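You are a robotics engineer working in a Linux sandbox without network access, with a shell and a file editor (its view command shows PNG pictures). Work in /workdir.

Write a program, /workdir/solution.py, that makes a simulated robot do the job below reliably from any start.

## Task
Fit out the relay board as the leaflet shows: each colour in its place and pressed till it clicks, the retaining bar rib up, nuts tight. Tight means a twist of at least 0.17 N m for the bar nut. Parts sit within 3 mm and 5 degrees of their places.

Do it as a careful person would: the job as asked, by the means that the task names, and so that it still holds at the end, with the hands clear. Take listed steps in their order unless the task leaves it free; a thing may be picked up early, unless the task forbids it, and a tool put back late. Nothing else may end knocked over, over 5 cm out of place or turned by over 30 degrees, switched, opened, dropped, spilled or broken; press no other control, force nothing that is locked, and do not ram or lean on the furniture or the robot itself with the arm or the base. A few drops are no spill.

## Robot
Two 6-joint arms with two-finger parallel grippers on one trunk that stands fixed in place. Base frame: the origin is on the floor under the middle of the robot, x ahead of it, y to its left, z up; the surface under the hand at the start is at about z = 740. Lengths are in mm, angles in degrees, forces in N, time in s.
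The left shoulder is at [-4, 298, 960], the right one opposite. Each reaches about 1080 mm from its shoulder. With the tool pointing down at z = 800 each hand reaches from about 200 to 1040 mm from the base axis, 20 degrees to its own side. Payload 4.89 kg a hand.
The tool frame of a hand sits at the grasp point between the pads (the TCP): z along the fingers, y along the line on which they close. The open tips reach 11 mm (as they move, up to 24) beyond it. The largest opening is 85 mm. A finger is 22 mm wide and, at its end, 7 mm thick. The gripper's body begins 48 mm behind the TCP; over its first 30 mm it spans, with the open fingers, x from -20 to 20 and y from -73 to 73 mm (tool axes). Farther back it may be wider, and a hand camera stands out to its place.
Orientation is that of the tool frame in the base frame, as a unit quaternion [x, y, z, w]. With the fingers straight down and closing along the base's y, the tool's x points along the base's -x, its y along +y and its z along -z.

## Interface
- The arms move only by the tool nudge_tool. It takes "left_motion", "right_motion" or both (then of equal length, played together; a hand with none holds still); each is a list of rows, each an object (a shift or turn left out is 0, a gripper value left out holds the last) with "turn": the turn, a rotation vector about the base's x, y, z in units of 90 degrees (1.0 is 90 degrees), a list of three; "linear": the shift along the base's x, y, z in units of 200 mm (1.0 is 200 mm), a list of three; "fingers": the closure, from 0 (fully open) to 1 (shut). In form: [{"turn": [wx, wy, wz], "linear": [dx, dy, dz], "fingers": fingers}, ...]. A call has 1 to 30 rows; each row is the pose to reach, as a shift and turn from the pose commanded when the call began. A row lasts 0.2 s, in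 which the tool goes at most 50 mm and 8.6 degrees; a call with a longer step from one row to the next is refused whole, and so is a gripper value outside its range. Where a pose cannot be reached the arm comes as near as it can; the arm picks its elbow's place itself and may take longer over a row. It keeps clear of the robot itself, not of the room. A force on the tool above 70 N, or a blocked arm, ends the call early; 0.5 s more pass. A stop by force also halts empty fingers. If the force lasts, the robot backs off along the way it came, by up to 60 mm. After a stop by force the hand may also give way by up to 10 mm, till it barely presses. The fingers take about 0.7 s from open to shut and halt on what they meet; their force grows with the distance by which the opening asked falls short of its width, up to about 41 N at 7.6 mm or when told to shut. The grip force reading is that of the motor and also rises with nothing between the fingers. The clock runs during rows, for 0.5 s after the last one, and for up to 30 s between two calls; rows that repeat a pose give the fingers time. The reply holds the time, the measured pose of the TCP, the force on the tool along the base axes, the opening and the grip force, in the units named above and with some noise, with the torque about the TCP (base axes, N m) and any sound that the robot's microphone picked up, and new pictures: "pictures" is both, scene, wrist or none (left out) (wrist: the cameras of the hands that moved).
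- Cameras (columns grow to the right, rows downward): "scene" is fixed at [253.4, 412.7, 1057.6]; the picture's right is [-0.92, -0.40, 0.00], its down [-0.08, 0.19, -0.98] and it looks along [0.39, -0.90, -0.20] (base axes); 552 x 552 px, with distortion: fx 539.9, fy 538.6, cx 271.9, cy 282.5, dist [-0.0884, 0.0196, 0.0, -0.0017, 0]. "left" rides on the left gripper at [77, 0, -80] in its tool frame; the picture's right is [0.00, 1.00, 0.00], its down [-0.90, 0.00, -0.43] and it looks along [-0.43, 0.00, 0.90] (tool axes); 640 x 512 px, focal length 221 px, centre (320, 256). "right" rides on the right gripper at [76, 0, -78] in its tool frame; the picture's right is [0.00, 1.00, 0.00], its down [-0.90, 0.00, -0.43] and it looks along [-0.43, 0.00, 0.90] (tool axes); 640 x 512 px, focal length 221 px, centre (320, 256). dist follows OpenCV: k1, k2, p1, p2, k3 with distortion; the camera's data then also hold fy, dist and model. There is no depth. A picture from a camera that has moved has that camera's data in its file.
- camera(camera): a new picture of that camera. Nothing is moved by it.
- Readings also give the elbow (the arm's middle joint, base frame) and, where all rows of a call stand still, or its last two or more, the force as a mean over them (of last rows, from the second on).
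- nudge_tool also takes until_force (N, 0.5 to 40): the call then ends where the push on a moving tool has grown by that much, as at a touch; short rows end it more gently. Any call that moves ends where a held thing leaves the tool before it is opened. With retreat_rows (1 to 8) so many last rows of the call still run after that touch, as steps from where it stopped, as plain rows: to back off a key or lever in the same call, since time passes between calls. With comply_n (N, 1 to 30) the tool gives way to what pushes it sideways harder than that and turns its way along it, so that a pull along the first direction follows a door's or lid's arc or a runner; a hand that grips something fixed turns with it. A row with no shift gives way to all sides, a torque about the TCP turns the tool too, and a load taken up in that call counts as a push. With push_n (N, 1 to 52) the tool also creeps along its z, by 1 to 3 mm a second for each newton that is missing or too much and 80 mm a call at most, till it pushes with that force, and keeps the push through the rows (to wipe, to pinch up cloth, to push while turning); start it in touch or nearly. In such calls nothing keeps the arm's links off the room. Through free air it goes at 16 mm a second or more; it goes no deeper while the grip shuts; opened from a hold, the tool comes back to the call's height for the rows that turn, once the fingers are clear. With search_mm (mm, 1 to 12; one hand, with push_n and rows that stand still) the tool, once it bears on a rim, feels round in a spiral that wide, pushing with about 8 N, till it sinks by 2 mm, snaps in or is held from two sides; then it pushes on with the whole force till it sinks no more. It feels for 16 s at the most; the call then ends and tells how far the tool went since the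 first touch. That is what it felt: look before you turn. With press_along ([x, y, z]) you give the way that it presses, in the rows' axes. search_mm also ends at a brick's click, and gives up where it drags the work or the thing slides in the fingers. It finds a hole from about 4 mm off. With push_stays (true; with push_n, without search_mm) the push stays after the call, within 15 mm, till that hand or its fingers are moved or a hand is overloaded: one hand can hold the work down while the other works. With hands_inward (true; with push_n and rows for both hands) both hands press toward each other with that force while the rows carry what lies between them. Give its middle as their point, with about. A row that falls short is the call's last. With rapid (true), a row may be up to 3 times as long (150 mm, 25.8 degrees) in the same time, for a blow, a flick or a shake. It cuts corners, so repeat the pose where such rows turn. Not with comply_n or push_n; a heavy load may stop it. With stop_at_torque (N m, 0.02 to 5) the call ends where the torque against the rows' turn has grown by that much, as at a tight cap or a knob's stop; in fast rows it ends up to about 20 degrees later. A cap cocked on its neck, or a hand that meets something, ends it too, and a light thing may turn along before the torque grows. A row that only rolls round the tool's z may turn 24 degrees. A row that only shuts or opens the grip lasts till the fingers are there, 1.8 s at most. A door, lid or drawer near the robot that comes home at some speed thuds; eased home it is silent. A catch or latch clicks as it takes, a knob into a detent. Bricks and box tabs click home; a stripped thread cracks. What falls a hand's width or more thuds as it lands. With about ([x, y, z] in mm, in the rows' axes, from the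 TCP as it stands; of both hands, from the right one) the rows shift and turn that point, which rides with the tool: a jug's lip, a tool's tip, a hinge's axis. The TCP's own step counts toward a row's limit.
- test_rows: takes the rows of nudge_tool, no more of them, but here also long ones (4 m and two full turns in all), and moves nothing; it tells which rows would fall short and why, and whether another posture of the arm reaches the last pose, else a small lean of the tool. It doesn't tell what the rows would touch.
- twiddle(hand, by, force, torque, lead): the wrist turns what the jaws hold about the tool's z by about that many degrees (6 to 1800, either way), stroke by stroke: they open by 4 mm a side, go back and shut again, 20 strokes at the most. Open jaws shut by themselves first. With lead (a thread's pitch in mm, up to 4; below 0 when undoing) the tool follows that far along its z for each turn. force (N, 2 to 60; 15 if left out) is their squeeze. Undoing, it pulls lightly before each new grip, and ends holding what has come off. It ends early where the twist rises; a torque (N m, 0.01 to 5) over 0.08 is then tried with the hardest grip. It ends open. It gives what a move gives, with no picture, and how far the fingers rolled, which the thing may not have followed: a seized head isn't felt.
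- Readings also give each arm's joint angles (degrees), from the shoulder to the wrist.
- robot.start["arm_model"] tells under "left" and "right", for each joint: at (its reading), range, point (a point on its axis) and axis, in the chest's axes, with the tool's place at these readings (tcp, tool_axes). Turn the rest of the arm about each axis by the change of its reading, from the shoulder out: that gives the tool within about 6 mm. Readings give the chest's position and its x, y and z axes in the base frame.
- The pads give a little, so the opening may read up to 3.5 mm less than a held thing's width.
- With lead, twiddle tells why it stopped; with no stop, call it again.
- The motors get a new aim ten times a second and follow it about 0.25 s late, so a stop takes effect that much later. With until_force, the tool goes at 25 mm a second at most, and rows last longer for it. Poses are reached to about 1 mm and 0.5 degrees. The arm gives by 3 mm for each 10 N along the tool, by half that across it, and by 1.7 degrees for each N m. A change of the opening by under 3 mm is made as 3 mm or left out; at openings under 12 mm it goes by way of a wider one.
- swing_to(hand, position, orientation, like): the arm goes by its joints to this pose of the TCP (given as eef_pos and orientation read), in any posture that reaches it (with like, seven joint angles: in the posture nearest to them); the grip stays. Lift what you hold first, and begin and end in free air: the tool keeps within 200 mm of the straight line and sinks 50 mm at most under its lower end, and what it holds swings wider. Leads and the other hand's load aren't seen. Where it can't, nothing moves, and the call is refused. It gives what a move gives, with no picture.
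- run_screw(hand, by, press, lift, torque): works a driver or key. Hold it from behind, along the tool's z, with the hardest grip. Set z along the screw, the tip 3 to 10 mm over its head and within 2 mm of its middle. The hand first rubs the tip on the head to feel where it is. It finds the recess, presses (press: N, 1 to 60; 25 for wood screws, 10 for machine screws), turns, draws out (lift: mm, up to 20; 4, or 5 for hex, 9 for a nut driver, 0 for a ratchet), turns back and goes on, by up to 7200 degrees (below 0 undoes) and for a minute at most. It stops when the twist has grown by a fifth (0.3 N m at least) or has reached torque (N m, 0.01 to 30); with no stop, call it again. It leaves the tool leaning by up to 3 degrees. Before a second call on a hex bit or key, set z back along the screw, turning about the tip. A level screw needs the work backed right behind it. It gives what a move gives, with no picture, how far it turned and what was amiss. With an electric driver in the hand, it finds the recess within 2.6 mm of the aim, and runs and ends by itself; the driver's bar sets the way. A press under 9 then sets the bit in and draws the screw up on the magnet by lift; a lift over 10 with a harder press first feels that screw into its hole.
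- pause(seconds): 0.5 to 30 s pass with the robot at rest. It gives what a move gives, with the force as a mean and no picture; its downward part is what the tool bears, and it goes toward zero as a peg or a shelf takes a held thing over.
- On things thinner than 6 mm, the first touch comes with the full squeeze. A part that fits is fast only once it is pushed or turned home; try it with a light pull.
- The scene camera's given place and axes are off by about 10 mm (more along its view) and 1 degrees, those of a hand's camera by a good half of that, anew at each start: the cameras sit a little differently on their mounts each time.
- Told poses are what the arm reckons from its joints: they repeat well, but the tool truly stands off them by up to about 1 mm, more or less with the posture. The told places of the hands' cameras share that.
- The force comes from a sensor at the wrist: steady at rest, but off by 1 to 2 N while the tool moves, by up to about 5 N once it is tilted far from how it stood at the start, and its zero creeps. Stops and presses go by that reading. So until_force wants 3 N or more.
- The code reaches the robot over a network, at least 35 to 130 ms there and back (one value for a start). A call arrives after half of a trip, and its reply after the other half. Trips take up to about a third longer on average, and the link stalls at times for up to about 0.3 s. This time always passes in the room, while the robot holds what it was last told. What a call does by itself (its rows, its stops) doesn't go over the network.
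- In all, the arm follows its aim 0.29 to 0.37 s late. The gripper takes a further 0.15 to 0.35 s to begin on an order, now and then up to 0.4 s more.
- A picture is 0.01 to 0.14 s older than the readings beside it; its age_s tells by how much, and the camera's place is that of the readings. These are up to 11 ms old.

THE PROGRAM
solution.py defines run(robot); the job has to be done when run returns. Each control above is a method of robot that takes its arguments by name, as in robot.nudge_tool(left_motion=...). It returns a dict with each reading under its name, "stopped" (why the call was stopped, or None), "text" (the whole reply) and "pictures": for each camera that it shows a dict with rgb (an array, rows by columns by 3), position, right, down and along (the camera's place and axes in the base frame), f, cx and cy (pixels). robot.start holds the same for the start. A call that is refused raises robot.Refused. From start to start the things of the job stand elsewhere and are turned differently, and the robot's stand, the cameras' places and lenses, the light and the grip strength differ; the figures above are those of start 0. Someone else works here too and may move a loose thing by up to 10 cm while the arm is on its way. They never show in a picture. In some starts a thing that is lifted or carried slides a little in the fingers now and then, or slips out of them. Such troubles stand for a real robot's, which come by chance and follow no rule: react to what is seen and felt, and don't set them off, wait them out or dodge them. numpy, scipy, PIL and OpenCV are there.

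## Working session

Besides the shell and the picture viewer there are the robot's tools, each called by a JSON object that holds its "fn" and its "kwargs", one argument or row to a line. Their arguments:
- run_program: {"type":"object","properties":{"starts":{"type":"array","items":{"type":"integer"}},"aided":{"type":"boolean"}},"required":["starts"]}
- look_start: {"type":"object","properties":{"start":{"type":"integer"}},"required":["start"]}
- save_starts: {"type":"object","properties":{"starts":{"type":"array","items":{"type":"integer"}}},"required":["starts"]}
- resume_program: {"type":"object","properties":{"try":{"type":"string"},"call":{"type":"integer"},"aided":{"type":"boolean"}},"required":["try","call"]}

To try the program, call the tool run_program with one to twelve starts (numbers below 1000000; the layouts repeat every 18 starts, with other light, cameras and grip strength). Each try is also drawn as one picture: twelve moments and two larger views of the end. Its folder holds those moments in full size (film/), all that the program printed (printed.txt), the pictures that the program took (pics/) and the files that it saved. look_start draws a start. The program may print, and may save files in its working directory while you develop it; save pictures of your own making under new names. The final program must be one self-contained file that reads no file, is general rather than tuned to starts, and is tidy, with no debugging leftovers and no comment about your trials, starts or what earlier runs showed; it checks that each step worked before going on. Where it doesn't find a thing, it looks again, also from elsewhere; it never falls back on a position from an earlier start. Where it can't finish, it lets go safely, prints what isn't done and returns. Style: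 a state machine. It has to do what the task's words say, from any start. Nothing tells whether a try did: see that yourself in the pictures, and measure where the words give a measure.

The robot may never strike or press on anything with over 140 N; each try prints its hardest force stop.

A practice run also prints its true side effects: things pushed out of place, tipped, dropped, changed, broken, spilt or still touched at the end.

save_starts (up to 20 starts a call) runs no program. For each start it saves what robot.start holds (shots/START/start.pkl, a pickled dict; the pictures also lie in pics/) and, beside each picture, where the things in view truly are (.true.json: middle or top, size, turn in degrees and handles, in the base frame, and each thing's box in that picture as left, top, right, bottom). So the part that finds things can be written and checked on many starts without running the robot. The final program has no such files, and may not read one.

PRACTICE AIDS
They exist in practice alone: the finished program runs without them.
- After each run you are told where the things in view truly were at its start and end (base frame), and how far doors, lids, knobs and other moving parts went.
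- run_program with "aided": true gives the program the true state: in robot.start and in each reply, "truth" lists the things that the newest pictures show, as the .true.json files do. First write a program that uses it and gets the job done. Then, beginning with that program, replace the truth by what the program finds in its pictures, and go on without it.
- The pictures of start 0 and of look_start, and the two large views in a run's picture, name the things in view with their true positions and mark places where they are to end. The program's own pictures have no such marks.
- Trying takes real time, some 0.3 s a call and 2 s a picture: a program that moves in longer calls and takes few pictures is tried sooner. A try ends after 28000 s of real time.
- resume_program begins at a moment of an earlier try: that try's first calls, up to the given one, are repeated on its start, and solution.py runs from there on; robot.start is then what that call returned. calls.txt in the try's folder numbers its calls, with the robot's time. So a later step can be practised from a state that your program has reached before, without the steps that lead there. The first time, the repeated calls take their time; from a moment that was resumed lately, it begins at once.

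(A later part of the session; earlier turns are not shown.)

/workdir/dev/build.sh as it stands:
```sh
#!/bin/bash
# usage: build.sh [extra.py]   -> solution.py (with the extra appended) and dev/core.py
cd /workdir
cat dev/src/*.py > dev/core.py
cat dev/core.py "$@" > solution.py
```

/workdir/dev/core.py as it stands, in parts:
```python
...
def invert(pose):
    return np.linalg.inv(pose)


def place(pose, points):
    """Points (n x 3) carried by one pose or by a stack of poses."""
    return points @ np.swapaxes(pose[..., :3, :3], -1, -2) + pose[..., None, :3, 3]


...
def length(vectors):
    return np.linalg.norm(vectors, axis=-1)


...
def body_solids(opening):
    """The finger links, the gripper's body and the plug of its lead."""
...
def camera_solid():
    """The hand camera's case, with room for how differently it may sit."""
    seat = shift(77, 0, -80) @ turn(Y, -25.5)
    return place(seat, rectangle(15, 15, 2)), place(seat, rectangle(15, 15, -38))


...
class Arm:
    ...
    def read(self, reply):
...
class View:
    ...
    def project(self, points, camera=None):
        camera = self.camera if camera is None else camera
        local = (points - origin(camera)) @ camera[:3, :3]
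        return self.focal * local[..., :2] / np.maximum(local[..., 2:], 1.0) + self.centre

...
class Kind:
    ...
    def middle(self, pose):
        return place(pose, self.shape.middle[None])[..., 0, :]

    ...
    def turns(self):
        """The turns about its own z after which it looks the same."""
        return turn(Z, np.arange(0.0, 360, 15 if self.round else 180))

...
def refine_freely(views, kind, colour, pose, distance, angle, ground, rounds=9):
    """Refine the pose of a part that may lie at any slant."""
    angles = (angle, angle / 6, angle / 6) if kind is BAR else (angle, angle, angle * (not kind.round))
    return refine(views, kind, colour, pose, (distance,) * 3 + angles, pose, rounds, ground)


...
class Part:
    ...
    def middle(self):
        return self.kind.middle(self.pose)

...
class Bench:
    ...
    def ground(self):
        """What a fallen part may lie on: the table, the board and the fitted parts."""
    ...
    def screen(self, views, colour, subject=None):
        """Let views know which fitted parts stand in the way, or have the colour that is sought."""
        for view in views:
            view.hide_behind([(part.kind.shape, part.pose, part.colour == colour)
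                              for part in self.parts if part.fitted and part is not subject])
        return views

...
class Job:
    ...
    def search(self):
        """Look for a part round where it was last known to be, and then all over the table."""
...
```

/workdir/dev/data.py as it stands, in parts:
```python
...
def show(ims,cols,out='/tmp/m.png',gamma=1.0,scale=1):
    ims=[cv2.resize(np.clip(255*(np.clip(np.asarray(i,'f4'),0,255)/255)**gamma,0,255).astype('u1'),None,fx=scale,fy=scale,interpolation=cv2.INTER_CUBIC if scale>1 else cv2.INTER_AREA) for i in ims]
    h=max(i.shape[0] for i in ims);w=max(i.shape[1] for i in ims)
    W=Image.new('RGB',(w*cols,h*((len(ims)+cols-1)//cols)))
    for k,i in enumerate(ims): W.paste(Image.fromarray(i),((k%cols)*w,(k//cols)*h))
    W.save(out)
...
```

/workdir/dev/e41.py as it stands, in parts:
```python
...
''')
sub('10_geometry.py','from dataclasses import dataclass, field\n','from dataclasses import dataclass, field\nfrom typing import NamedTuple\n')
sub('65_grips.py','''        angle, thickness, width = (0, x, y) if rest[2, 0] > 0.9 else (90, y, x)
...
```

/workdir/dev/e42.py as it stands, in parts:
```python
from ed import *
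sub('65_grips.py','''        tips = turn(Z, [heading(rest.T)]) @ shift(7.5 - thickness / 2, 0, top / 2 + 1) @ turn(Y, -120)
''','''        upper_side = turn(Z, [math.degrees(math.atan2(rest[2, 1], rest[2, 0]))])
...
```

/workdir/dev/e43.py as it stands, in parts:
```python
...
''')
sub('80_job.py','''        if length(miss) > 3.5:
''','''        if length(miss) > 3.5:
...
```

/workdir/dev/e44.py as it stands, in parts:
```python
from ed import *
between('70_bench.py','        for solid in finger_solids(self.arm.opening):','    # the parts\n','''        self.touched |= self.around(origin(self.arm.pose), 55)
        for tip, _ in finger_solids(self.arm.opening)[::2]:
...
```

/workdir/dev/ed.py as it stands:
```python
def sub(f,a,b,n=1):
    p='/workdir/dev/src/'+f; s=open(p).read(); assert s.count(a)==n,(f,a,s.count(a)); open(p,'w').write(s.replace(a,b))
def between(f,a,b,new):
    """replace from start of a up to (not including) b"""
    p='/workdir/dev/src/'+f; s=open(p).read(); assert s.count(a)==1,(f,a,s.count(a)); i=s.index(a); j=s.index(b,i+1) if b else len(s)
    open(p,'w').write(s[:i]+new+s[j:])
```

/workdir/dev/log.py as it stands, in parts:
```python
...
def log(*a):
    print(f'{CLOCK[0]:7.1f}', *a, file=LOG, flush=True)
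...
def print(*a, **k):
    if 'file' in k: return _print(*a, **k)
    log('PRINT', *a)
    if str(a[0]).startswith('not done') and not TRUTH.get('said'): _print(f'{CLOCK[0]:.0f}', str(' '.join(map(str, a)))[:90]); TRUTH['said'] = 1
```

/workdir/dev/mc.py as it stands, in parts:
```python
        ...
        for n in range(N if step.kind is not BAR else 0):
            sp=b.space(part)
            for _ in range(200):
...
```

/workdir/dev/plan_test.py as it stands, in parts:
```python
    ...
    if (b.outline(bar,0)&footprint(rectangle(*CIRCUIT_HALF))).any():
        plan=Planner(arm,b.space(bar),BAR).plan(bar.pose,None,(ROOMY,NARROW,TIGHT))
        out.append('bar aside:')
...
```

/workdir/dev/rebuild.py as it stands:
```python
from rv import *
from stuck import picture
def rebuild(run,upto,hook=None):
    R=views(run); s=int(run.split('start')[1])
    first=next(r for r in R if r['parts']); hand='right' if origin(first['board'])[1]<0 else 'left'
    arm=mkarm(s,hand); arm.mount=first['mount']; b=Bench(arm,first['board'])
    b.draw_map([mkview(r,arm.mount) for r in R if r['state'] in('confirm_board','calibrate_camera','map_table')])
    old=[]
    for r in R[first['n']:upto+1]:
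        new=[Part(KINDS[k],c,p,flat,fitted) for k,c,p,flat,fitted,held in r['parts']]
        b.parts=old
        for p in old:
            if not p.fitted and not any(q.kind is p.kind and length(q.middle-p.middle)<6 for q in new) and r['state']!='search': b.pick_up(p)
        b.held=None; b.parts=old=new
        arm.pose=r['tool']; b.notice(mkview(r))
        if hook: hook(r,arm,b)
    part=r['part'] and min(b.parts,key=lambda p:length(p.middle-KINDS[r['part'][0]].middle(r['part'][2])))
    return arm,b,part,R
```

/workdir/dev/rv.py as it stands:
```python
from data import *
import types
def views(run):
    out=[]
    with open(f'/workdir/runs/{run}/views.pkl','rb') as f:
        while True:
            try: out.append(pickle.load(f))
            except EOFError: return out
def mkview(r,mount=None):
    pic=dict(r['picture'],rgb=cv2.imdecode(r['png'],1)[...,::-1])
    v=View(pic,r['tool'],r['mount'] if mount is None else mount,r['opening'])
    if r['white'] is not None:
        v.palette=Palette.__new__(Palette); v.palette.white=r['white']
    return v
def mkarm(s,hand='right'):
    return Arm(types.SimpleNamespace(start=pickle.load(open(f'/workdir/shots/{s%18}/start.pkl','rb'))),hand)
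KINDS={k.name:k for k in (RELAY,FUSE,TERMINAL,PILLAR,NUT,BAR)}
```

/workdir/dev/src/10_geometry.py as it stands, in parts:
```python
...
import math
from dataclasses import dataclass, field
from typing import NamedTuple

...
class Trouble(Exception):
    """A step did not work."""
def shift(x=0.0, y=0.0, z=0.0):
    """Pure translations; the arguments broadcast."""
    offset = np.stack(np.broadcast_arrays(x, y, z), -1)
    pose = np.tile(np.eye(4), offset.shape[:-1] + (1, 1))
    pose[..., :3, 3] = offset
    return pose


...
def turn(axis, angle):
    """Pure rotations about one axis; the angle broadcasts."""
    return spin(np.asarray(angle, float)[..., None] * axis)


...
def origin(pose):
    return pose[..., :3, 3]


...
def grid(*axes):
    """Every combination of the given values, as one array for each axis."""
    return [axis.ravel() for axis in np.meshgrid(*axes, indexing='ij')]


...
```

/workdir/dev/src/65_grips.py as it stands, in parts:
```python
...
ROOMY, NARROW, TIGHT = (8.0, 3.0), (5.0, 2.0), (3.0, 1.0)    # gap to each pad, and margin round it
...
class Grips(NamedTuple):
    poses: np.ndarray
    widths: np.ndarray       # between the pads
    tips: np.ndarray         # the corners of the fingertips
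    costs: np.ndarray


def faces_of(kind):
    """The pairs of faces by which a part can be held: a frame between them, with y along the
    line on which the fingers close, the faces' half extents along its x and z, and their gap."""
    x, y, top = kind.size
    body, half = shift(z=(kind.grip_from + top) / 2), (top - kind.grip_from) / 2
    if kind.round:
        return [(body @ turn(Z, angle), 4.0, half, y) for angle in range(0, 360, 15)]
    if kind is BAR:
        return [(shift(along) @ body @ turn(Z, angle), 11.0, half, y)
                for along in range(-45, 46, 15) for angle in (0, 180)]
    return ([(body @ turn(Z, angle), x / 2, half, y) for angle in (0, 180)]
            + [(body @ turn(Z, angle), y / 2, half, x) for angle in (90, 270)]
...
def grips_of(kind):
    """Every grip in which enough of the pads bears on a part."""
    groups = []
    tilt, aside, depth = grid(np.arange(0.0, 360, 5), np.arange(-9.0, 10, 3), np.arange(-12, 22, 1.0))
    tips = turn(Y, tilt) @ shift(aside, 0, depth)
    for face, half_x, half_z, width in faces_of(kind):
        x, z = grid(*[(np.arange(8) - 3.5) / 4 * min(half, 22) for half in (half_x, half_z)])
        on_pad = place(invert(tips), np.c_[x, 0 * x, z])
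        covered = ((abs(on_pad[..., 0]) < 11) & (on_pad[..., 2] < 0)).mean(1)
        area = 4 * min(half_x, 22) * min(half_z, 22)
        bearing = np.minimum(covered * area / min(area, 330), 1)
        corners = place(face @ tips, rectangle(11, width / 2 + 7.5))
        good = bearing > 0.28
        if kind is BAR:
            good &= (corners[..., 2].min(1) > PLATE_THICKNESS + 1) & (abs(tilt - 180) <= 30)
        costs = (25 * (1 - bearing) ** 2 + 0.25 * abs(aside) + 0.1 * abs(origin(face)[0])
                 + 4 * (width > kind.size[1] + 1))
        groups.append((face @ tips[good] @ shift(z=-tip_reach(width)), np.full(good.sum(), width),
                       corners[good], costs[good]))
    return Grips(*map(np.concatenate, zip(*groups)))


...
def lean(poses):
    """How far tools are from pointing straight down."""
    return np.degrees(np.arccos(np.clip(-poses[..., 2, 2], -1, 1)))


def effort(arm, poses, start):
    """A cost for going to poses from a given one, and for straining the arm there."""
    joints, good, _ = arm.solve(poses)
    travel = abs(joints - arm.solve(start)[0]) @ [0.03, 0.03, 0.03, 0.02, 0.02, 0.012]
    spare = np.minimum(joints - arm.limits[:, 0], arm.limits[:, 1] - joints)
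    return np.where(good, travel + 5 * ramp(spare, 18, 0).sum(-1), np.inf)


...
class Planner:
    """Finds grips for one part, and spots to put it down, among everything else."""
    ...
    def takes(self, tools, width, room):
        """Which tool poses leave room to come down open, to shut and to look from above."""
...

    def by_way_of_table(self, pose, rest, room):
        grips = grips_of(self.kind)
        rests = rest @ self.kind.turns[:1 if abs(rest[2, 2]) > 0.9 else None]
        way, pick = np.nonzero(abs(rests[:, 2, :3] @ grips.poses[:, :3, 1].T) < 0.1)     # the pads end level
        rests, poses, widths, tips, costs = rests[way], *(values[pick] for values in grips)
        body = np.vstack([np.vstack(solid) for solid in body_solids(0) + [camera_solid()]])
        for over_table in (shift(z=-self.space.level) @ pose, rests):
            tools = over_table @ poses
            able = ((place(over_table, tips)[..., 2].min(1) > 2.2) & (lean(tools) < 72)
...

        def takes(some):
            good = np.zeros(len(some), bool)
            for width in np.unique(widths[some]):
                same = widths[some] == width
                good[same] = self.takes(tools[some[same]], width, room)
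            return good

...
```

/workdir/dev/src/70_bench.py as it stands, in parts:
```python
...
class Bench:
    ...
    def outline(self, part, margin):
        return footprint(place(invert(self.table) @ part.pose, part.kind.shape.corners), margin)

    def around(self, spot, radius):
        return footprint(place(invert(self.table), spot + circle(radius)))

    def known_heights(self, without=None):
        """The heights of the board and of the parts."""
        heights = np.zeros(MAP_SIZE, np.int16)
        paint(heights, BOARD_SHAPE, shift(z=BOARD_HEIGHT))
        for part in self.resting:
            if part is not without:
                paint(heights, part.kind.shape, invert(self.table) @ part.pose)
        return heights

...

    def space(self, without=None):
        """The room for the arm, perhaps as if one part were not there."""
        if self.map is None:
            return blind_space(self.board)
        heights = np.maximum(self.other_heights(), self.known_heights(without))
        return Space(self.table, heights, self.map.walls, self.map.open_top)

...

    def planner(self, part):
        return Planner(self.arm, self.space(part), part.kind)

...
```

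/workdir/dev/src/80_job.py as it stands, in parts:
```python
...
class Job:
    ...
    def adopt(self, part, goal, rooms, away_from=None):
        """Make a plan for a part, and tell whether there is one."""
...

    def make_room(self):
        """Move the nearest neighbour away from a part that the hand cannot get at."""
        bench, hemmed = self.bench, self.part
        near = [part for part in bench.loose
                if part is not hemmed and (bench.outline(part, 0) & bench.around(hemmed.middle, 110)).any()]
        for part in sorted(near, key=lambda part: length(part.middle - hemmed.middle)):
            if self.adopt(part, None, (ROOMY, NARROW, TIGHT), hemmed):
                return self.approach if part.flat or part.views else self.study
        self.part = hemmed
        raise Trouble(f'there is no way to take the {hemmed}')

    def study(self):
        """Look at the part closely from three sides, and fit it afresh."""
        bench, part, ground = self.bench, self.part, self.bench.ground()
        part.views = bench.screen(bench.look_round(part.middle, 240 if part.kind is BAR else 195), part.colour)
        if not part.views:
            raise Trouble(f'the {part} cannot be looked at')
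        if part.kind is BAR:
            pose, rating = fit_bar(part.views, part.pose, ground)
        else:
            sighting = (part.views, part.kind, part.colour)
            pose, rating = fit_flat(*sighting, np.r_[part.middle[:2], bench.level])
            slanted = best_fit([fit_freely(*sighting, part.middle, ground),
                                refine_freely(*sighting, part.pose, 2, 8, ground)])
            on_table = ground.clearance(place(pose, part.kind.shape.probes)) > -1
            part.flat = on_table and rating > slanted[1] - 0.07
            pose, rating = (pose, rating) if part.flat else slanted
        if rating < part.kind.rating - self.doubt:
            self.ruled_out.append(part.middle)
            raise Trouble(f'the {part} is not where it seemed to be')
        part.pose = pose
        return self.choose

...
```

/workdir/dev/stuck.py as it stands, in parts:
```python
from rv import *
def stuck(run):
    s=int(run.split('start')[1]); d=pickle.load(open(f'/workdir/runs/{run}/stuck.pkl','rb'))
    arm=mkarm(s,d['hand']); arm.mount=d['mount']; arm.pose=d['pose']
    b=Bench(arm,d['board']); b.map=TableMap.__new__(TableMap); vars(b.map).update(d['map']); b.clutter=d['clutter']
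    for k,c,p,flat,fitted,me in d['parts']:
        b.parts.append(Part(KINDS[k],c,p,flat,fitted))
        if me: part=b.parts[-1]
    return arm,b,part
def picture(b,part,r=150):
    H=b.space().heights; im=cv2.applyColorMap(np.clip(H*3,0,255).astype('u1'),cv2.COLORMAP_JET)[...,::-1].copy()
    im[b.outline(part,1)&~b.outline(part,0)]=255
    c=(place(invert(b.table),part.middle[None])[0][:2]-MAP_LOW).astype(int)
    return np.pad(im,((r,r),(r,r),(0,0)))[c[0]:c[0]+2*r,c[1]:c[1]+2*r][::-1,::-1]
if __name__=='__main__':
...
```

View /tmp/m.png

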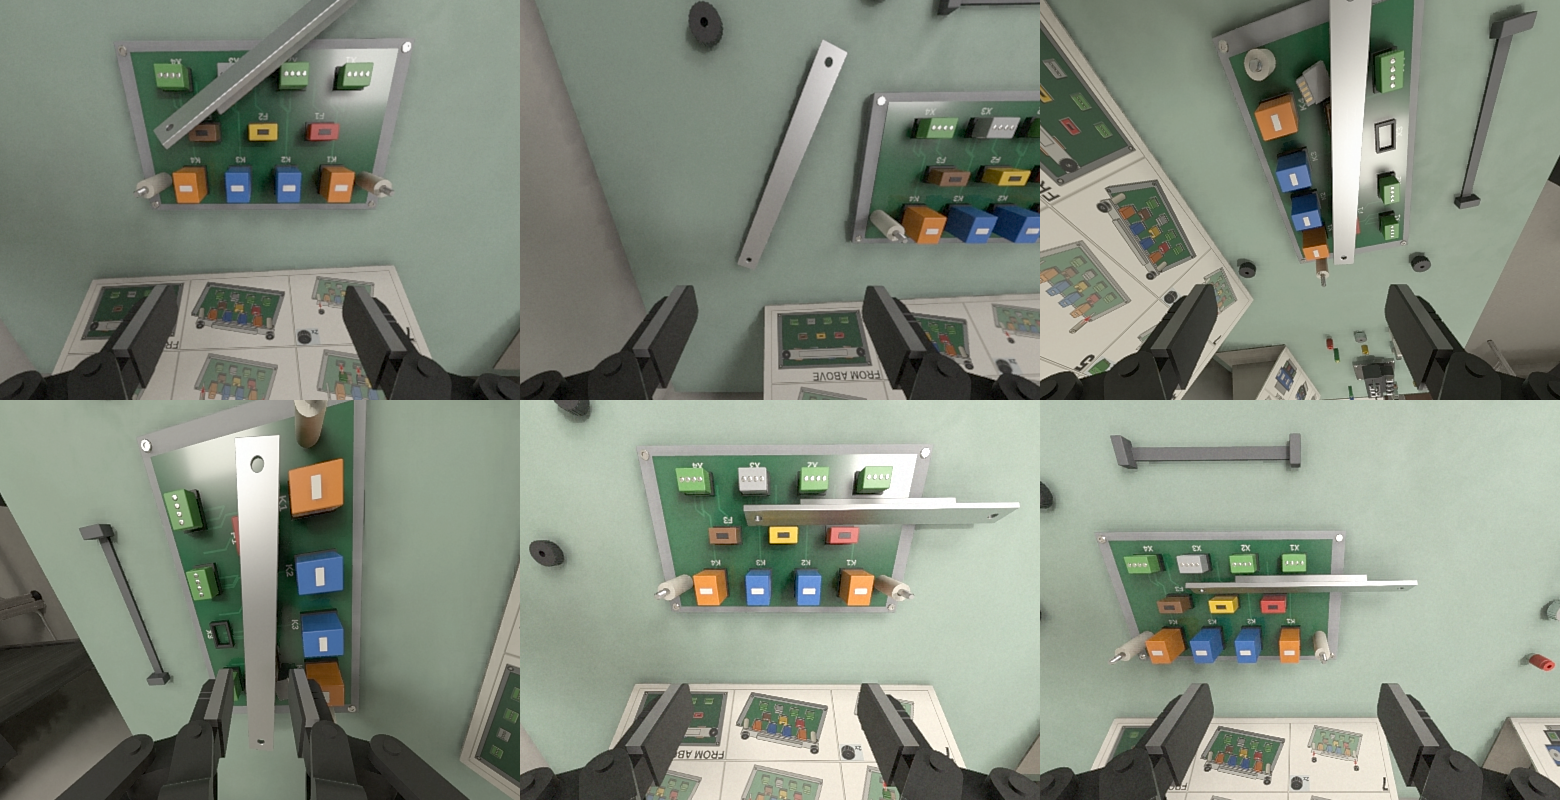

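```bash
cd /workdir; cat > dev/slips.py <<'E'
import glob,re,collections
carries=collections.Counter(); slips=collections.Counter(); runs=0; withs=0
for f in sorted(glob.glob('/workdir/runs/02[2-9]_start*/log.txt')+glob.glob('/workdir/runs/03*_start*/log.txt')):
    L=open(f).read().split('\n'); cur=None; n=0; out=[]; k=0
    for i,l in enumerate(L):
        m=re.search(r'(choose|make_room) \w+ (\w+) at .*(FINAL|to \[)',l)
        if m: cur=(m.group(2),m.group(3)=='FINAL')
        if re.match(r'\s*[\d.]+ take \[',l): carries[cur]+=1; k+=1
        if 'RAISED' in l and ('left the tool' in l or 'left the fingers' in l):
            st=l.split()[1]; slips[cur]+=1; n+=1
            w=re.search(r'off \[(.*?)\]',L[i-1]); row=re.search(r'row (\d+)',l)
            off=[round(float(x)) for x in w.group(1).split()] if w else None
            out.append(f"#{k}{cur[0][0]}{'F' if cur[1] else ''}:{st[0]}{row and row.group(1)}{off or ''}".replace(' ',''))
    runs+=1; withs+=n>0
    if n: print(f.split('/')[3][:3]+f.split('/')[3][9:],' '.join(out))
print(runs,withs); print({k:(slips[k],carries[k]) for k in sorted(carries)})
E
python3 dev/slips.py
```

```text
022180 #2r:t7 #14fF:c4[-19,166,41] #28bF:c4[-65,0,32]
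022185 #18t:c18[31,-102,59] #31bF:t6
025200 #11f:c16[-18,-5,58] #18f:c20[21,23,60] #30t:c12[77,46,62]
025204 #2r:s7[0,0,26] #14fF:t6 #23t:c9[-24,-6,57] #27tF:c16[3,-45,44]
025207 #7rF:c9[-5,71,84] #26t:c23[0,0,49]
025211 #19t:c4[-27,-364,71] #23t:c14[70,-99,61]
026214 #5r:c4[0,0,48]
026221 #5r:c17[6,8,80]
026229 #6r:c6[0,0,51] #24tF:c7[6,70,45] #35nF:c5[-68,-42,25]
027218 #8r:c15[-10,-31,59]
027221 #17t:c11[53,78,97] #22t:c15[0,0,48]
027232 #25t:c8[-9,-39,65] #27tF:c5[-35,-171,46]
027233 #9r:c4[0,-1,48] #13f:c14[18,-37,72]
028234 #9rF:c7[-1,2,57] #28t:c20[8,-3,59]
028236 #17f:c6[50,-70,65] #22fF:t7 #35t:c9[-10,36,59]
028239 #44b:cNone
028247 #11rF:c11[-57,108,59] #39t:c22[15,-2,60] #57nF:c6[-67,-61,18]
028249 #11rF:c5[-40,111,58] #20f:c14[9,-3,59] #35t:c13[-1,-7,53] #42t:c20[-12,12,57]
40 18
{('bar', False): (1, 14), ('bar', True): (2, 35), ('fuse', False): (5, 165), ('fuse', True): (3, 128), ('nut', False): (0, 19), ('nut', True): (2, 67), ('pillar', False): (0, 23), ('pillar', True): (0, 81), ('relay', False): (7, 241), ('relay', True): (4, 169), ('terminal', False): (14, 258), ('terminal', True): (3, 163)}
```

```bash
cd /workdir; cat > dev/t27.py <<'E'
from rv import *
ims=[]
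for a in sys.argv[1:]:
    run,t=a.split('@'); R=views('028_start'+run); c=[r for r in R if r['clock']<float(t) and r['state']=='study'][-3:]
    r=c[0]; k,col,pose=r['part']; K=KINDS[k]
    tr=min([t for t in r['truth'] if k in t['name'] and (col in t['name'] or k in('bar','pillar','nut'))],key=lambda t:length(K.middle(pose)-t['centre']))
    print(run,r['n'],k,col,'true',place(invert(r['board']),np.array([tr['centre']]))[0].round(),tr['tilt'],'fit',place(invert(r['board']),K.middle(pose)[None])[0].round(),round(np.degrees(np.arccos(pose[2,2]))))
    for r in c[:2]:
        v=mkview(r); p=v.project(np.array(tr['centre'])).round().astype(int); im=np.pad(v.rgb,((80,80),(80,80),(0,0)))[p[1]:p[1]+160,p[0]:p[0]+160]; ims.append(im)
show(ims,6,gamma=0.7,scale=1.6)
E
dev/py dev/t27.py 240@1434 243@1033 243@2552 247@2114 249@1549 249@2716
```

```text
240 82 terminal grey true [  8. -82.   8.] 90 fit [  7. -83.   8.] 90
243 78 fuse yellow true [ 7. 29.  6.] 90 fit [ 7. 29.  8.] 80
243 208 pillar white true [ 42. 109.  22.] 180 fit [188.   4.   8.] 135
247 149 bar metal true [-145.    1.    7.] 0 fit [-147.    2.    5.] 3
249 125 fuse brown true [10. 38. 13.] 180 fit [ 9. 38. 14.] 178
249 211 pillar white true [   0. -199.    8.] 0 fit [   0. -200.    9.] 0Traceback (most recent call last):
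  File "/workdir/dev/t27.py", line 10, in <module>
    show(ims,6,gamma=0.7,scale=1.6)
    ~~~~^^^^^^^^^^^^^^^^^^^^^^^^^^^
  File "/workdir/dev/data.py", line 13, in show
    ims=[cv2.resize(np.clip(255*(np.clip(np.asarray(i,'f4'),0,255)/255)**gamma,0,255).astype('u1'),None,fx=scale,fy=scale,interpolation=cv2.INTER_CUBIC if scale>1 else cv2.INTER_AREA) for i in ims]
         ~~~~~~~~~~^^^^^^^^^^^^^^^^^^^^^^^^^^^^^^^^^^^^^^^^^^^^^^^^^^^^^^^^^^^^^^^^^^^^^^^^^^^^^^^^^^^^^^^^^^^^^^^^^^^^^^^^^^^^^^^^^^^^^^^^^^^^^^^^^^^^^^^^^^^^^^^^^^^^^^^^^^^^^^^^^^^^
cv2.error: OpenCV(4.12.0) /io/opencv/modules/imgproc/src/resize.cpp:4208: error: (-215:Assertion failed) !ssize.empty() in function 'resize'
```

View /tmp/m.png

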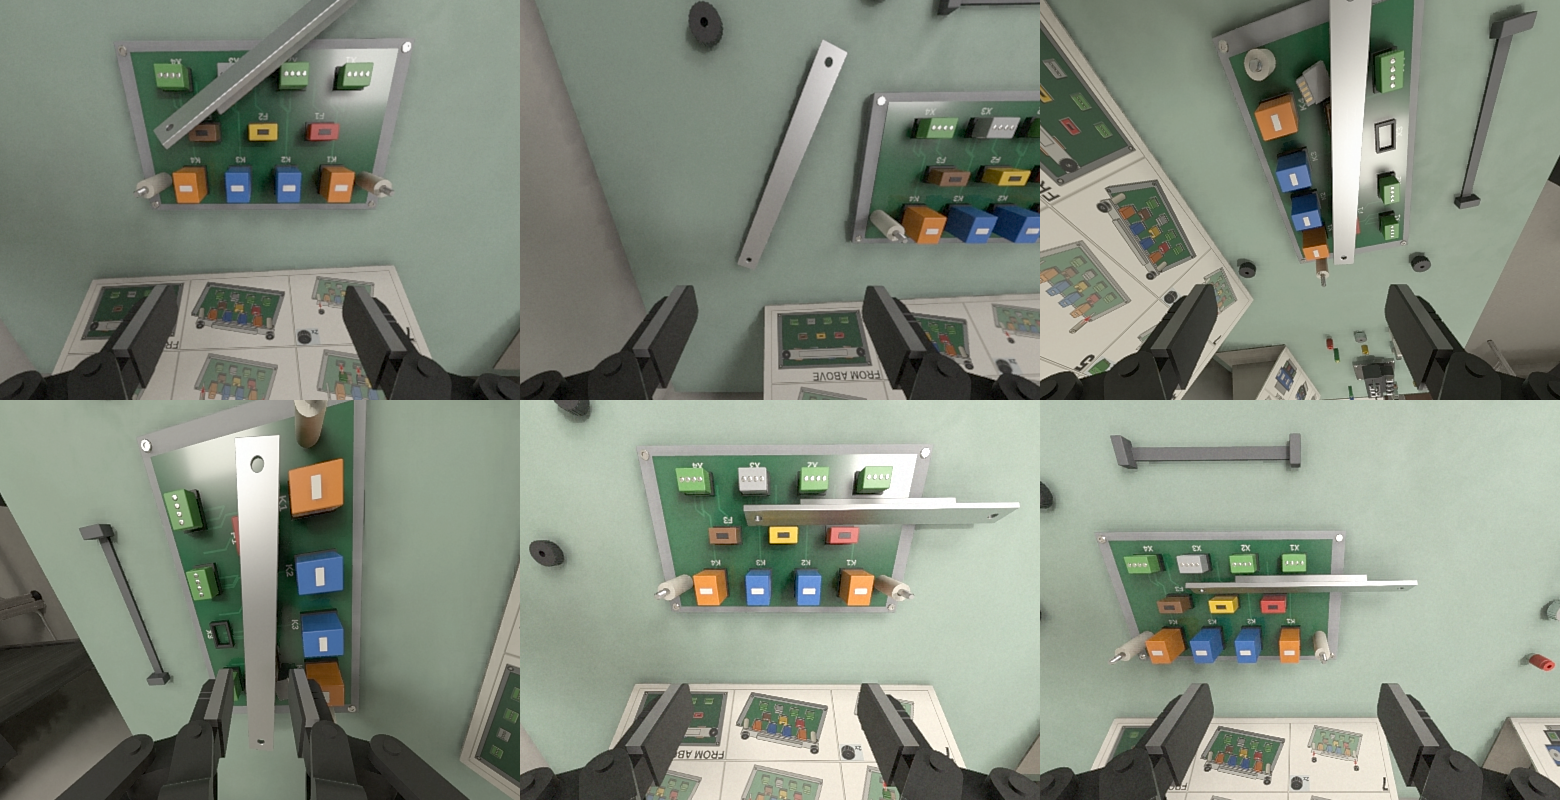

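```bash
cd /workdir; cat > dev/t27.py <<'E'
from rv import *
ims=[]
for a in sys.argv[1:]:
    run,t=a.split('@'); R=views('028_start'+run); c=[r for r in R if r['clock']>float(t) and r['state']=='search'][:3]
    r=c[0]; k,col=r['step']; K=KINDS[k]
    tr=[t for t in r['truth'] if k in t['name'] and (col in t['name'] or k in('bar','pillar','nut')) and not any(p[4] and length(KINDS[p[0]].middle(p[2])-t['centre'])<4 for p in r['parts'])][0]
    print(run,r['n'],k,col,'true',place(invert(r['board']),np.array([tr['centre']]))[0].round(),tr['tilt'])
    for r in c[:2]:
        v=mkview(r); p=v.project(np.array(tr['centre'])).round().astype(int); im=np.pad(v.rgb,((70,70),(70,70),(0,0)))[p[1]:p[1]+140,p[0]:p[0]+140]; ims.append(im)
show(ims,6,gamma=0.7,scale=1.8)
E
dev/py dev/t27.py 240@1434 243@1033 243@2552 247@2114 249@1549 249@2716; awk '$1>2500 && $1<2720' runs/028_start243/log.txt | grep -E "find_|fit_|choose w|RAISED|refine|DROP" | cut -c1-150 | head -12
```

```text
240 86 terminal grey true [  8. -82.   8.] 90
243 81 fuse yellow true [ 7. 29.  6.] 90
243 211 pillar white true [  46. -141.   13.] 0
247 153 terminal grey true [-31.  52.  12.] 0
249 129 fuse brown true [10. 38. 13.] 180
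249 216 pillar white true [94. 38. -7.] 90
 2507.8 DROP white pillar at [  41.5 -107.3  144.5]
 2525.2    find_stray white pillar v205 0.81 at [188.3   4.5  21.8] z-row [0.71, -0.0, -0.71] err [ 146.3 -104.4  -14.4]
 2551.1    fit_flat white pillar v208 0.86 at [200.1   3.5   8. ] z-row [1.0, 0.0, 0.0] err [ 158.2 -105.5  -28.2]
 2551.1    fit_freely white pillar v208 0.87 at [199.9  10.    8.9] z-row [1.0, -0.0, 0.02] err [158.  -99.  -27.3]
 2551.1 make_room RAISED Trouble('there is no way to take the white pillar') call 695
 2583.3    find_stray white pillar v211 0.46 at [  83.  -127.    22.2] z-row [0.73, 0.18, -0.66] err [37.  14.1 -5. ]
 2634.0 search RAISED Trouble('the white pillar is not to be seen') call 710
 2694.7    find_stray white pillar v225 0.46 at [-178.8 -420.2   29. ] z-row [0.17, 0.37, -0.92] err [-225.1 -278.9    1.8]
 2694.7 search RAISED Trouble('the white pillar is not to be seen') call 722Traceback (most recent call last):
  File "/workdir/dev/t27.py", line 10, in <module>
    show(ims,6,gamma=0.7,scale=1.8)
    ~~~~^^^^^^^^^^^^^^^^^^^^^^^^^^^
  File "/workdir/dev/data.py", line 13, in show
    ims=[cv2.resize(np.clip(255*(np.clip(np.asarray(i,'f4'),0,255)/255)**gamma,0,255).astype('u1'),None,fx=scale,fy=scale,interpolation=cv2.INTER_CUBIC if scale>1 else cv2.INTER_AREA) for i in ims]
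         ~~~~~~~~~~^^^^^^^^^^^^^^^^^^^^^^^^^^^^^^^^^^^^^^^^^^^^^^^^^^^^^^^^^^^^^^^^^^^^^^^^^^^^^^^^^^^^^^^^^^^^^^^^^^^^^^^^^^^^^^^^^^^^^^^^^^^^^^^^^^^^^^^^^^^^^^^^^^^^^^^^^^^^^^^^^^^^
cv2.error: OpenCV(4.12.0) /io/opencv/modules/imgproc/src/resize.cpp:4208: error: (-215:Assertion failed) !ssize.empty() in function 'resize'
```

View /tmp/m.png

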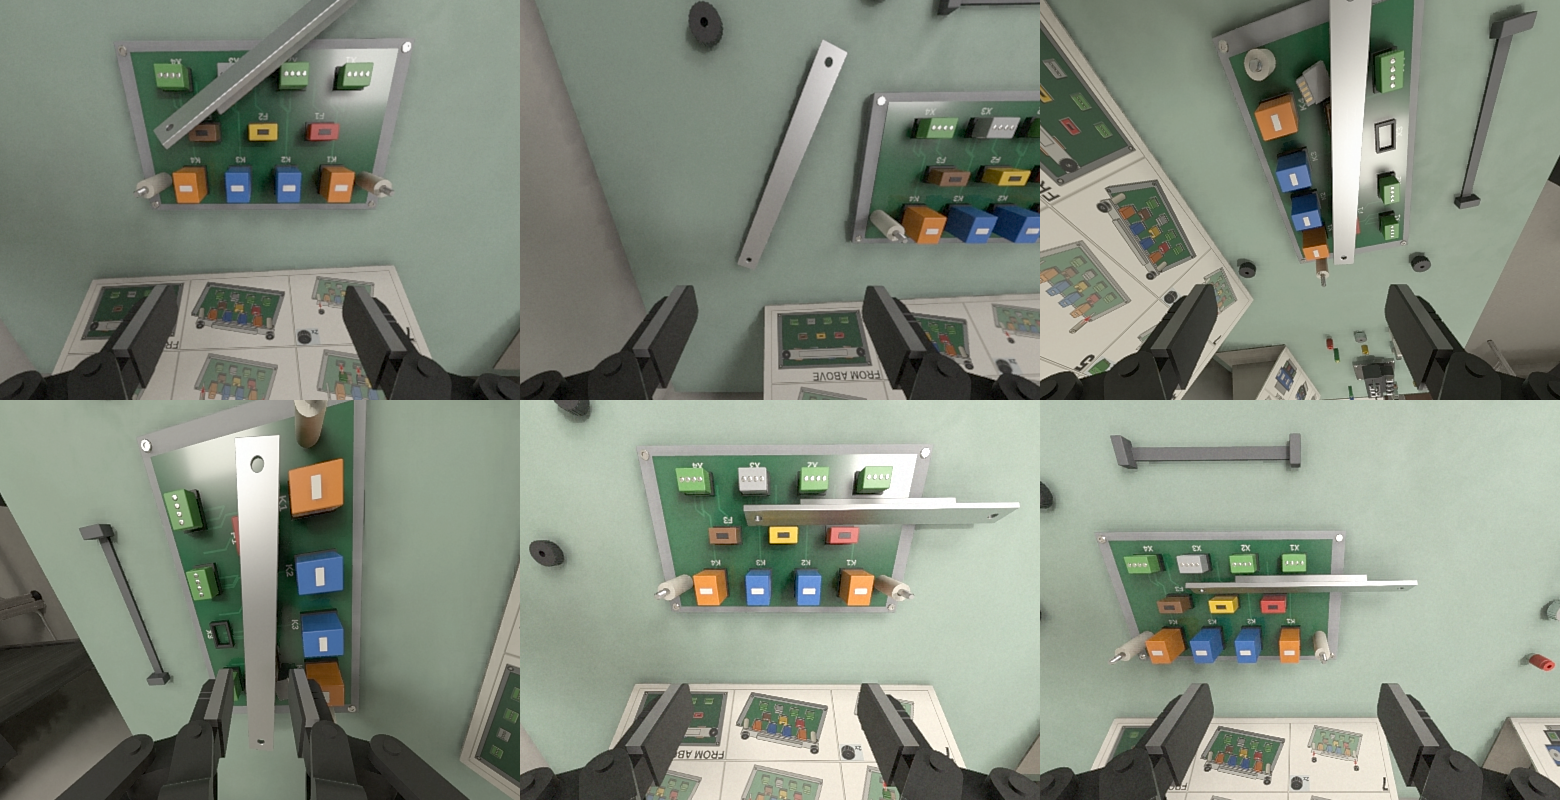

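```bash
cd /workdir; dev/build.sh; cat > dev/t28.py <<'E'
from rebuild import *
ims=[]
for run,t in (('240',1500),('243',1100),('247',2200),('249',2800)):
    R=views('028_start'+run); 
    k=next(r for r in R if r['clock']>t and r['state']=='search')['step']
    r=[r for r in R if r['clock']<t+60 and r['state']=='study' and r['part'][:2]==k][-1]
    arm,b,part,R=rebuild('028_start'+run,r['n'])
    vs=b.screen([mkview(x) for x in R[r['n']-2:r['n']+1]],part.colour)
    part.pose,rt=refine_freely(vs,part.kind,part.colour,part.pose,1,4,b.ground())
    L=invert(b.board)@part.pose; print(run,part,round(rt,2),part.kind.middle(L),L[2,:3])
    pickle.dump(dict(map=vars(b.map), board=b.board, hand=arm.hand, mount=arm.mount, pose=arm.pose, clutter=b.clutter, parts=[(p.kind.name, p.colour, p.pose, p.flat, p.fitted, p is part) for p in b.parts]), open(f'/workdir/runs/028_start{run}/stuck.pkl', 'wb'))
    ims.append(picture(b,part,60))
show(ims,4,scale=3)
E
dev/py dev/t28.py
```

```text
240 grey terminal 1.08 [  7.74 -82.72   8.3 ] [ 1.    0.   -0.02]
243 yellow fuse 1.2 [ 6.88 28.9   7.23] [ 0.99 -0.01  0.1 ]
247 grey terminal 1.06 [-27.11  52.12  16.09] [ 1.   -0.02 -0.02]
249 white pillar 1.23 [93.24 38.35 -4.7 ] [ 1.    0.   -0.03]
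```

View /tmp/m.png

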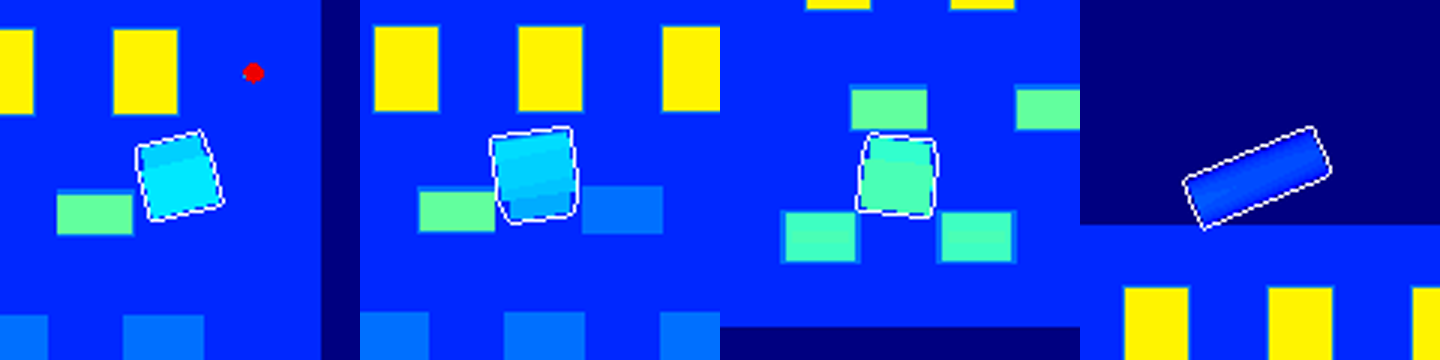

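```bash
cd /workdir; cat > dev/e45.py <<'E'
from ed import *
sub('65_grips.py','''    tilt, aside, depth = grid(np.arange(0.0, 360, 5), np.arange(-9.0, 10, 3), np.arange(-12, 22, 1.0))
''','''    tilt, aside, depth = grid(np.arange(0.0, 360, 5), (-19, -14, -9, -6, -3, 0, 3, 6, 9, 14, 19),
                              np.arange(-12, 22, 1.0))
''')
sub('65_grips.py','''    costs: np.ndarray

''','''    costs: np.ndarray

    def only(self, some):
        return Grips(*(values[some] for values in self))

    def over_table(self, pose):
        """Which grips keep the hand off the table with the part in a pose over it, and their costs then."""
        body = np.vstack([np.vstack(solid) for solid in body_solids(0) + [camera_solid()]])
        tools = pose @ self.poses
        able = (place(pose, self.tips)[..., 2].min(1) > 2.2) & (lean(tools) < 72)
        able[able] = (tools[able, 2, :3] @ body.T).min(1) + tools[able, 2, 3] > 6.5
        return able, self._replace(costs=self.costs + (lean(tools) / 30) ** 2).only(able)

''')
between('65_grips.py','    def by_way_of_table','        def takes(some):\n            good = np.zeros','''    def askew(self, pose):
        """A plan in which the fingers come down askew to a part, and turn it square as they shut."""
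        middle = shift(*self.kind.middle(pose))
        for angle in (0, 4, -4, 8, -8, 12, -12, 16, -16, 21, -21):
            squared = middle @ turn(Z, angle) @ invert(middle) @ pose
            plan = self.plan(squared, None, [(2 + abs(angle) / 6, TIGHT[1])])
            if plan:
                back = invert(squared) @ pose
                return replace(plan, grip=invert(back) @ plan.grip, rest=plan.rest @ back,
                               target=plan.target @ back)
        return None

    def by_way_of_table(self, pose, rest, room):
        _, grips = grips_of(self.kind).over_table(shift(z=-self.space.level) @ pose)
        rests = rest @ self.kind.turns[:1 if abs(rest[2, 2]) > 0.9 else None]
        way, pick = np.nonzero(abs(rests[:, 2, :3] @ grips.poses[:, :3, 1].T) < 0.1)     # the pads end level
        able, (poses, widths, _, costs) = grips.only(pick).over_table(rests[way])
        rests, tools = rests[way[able]], pose @ poses
        costs += effort(self.arm, tools, self.arm.pose)

''')
sub('10_geometry.py','from dataclasses import dataclass, field\n','from dataclasses import dataclass, field, replace\n')
sub('70_bench.py','''    def known_heights(self, without=None):''','''    def known_heights(self, without=()):''')
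sub('70_bench.py','''            if part is not without:''','''            if part not in without:''')
sub('70_bench.py','''    def space(self, without=None):
        """The room for the arm, perhaps as if one part were not there."""''','''    def space(self, without=()):
        """The room for the arm, perhaps as if some parts were not there."""''')
sub('70_bench.py','''    def planner(self, part):
        return Planner(self.arm, self.space(part), part.kind)''','''    def planner(self, part, without=()):
        return Planner(self.arm, self.space([part, *without]), part.kind)''')
between('80_job.py','    def make_room','    def study','''    def make_room(self):
        """Free a part that the hand cannot get at: move its neighbours away, or take it askew."""
        bench, hemmed = self.bench, self.part
        near = [part for part in bench.loose
                if part is not hemmed and (bench.outline(part, 0) & bench.around(hemmed.middle, 110)).any()]
        if not bench.planner(hemmed, near).plan(hemmed.pose, None, (TIGHT,)):
            self.plan = bench.planner(hemmed).askew(hemmed.pose)
            if self.plan:
                return self.approach
        for part in sorted(near, key=lambda part: length(part.middle - hemmed.middle)):
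            if self.adopt(part, None, (ROOMY, NARROW, TIGHT), hemmed):
                return self.approach if part.flat or part.views else self.study
        self.part = hemmed
        raise Trouble(f'there is no way to take the {hemmed}')

''')
E
cd dev; python3 e45.py; cd ..; dev/build.sh; sed -i 's/b.space(part)/b.space([part])/; s/b.space(bar)/b.space([bar])/' dev/mc.py dev/plan_test.py
cat > dev/t29.py <<'E'
from stuck import *
import resource
for run in sys.argv[1:]:
    arm,b,part=stuck(run); t0=time.time()
    p=b.planner(part).plan(part.pose,None,(TIGHT,)); how='tight'; t1=time.time()
    if not p: p=b.planner(part).askew(part.pose); how='askew'
    if p: T=invert(b.board)@part.pose@p.grip; print(run,part,how,p.room,p.width,origin(T),'lean %.0f'%lean(T),'closing',T[:3,1],'rest',p.rest[2,:3],end=' ')
    else: print(run,part,None,end=' ')
    print(round(t1-t0,1),round(time.time()-t1,1),resource.getrusage(0).ru_maxrss>>10,len(grips_of(part.kind).poses))
E
dev/py dev/t29.py 028_start{240,243,247,249}
```

```text
028_start240 grey terminal askew (4.666666666666666, 1.0) 23.0 [ 12.84 -83.01  32.4 ] lean 1 closing [0.04 1.   0.  ] rest [1. 0. 0.] 1.8 8.1 274 85204
028_start243 yellow fuse askew (3.333333333333333, 1.0) 25.0 [14.02 28.67 30.97] lean 6 closing [0.   1.   0.01] rest [ 1.   -0.01 -0.  ] 1.3 2.8 321 86304
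028_start247 grey terminal askew (2.6666666666666665, 1.0) 23.0 [-26.69  52.46  35.55] lean 6 closing [ 0.03  1.   -0.02] rest [ 1. -0.  0.] 1.2 2.1 321 85204
028_start249 white pillar tight (3.0, 1.0) 16.0 [106.16  22.56  16.27] lean 15 closing [ 0.89  0.38 -0.26] rest [ 0.97 -0.26  0.  ] 3.4 0.0 420 378480
```

```bash
cd /workdir; ls; ls dev dev/src bak; wc -l dev/src/*.py solution.py; free -m
```

```text
bak
data
dev
pics
runs
shots
solution.py
start0
bak:
src_01
src_02
src_03
src_04
src_05
src_06
src_07
src_08

dev:
base.py
bg.py
board0.pkl
build.sh
cal.py
cal2.py
cal3.py
collect.py
core.py
data.py
dbg.py
dbg2.py
det.py
det2.py
e40.py
e41.py
e42.py
e43.py
e44.py
e45.py
ed.py
exp_common.py
fitboard.py
lg.sh
log.py
mc.py
mem.py
mont.py
plan_test.py
py
rebuild.py
rv.py
shots.py
showmap.py
slides.py
slips.py
src
stress.py
stuck.py
t1.py
t10.py
t11.py
t12.py
t13.py
t14.py
t15.py
t2.py
t20.py
t21.py
t22.py
t23.py
t24.py
t25.py
t26.py
t27.py
t28.py
t29.py
t3.py
t4.py
t5.py
t6.py
t7.py
t8.py
t9.py
tilts.py
v.py

dev/src:
10_geometry.py
20_arm.py
30_view.py
40_board.py
45_colour.py
50_parts.py
52_fit.py
55_map.py
60_plan.py
65_grips.py
70_bench.py
80_job.py
   126 dev/src/10_geometry.py
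   219 dev/src/20_arm.py
    98 dev/src/30_view.py
   148 dev/src/40_board.py
    47 dev/src/45_colour.py
   154 dev/src/50_parts.py
   130 dev/src/52_fit.py
   213 dev/src/55_map.py
   125 dev/src/60_plan.py
   240 dev/src/65_grips.py
   234 dev/src/70_bench.py
   495 dev/src/80_job.py
  2229 solution.py
  4458 total
               total        used        free      shared  buff/cache   available
Mem:            3984         356        3357          13         505        3627
Swap:              0           0           0
```

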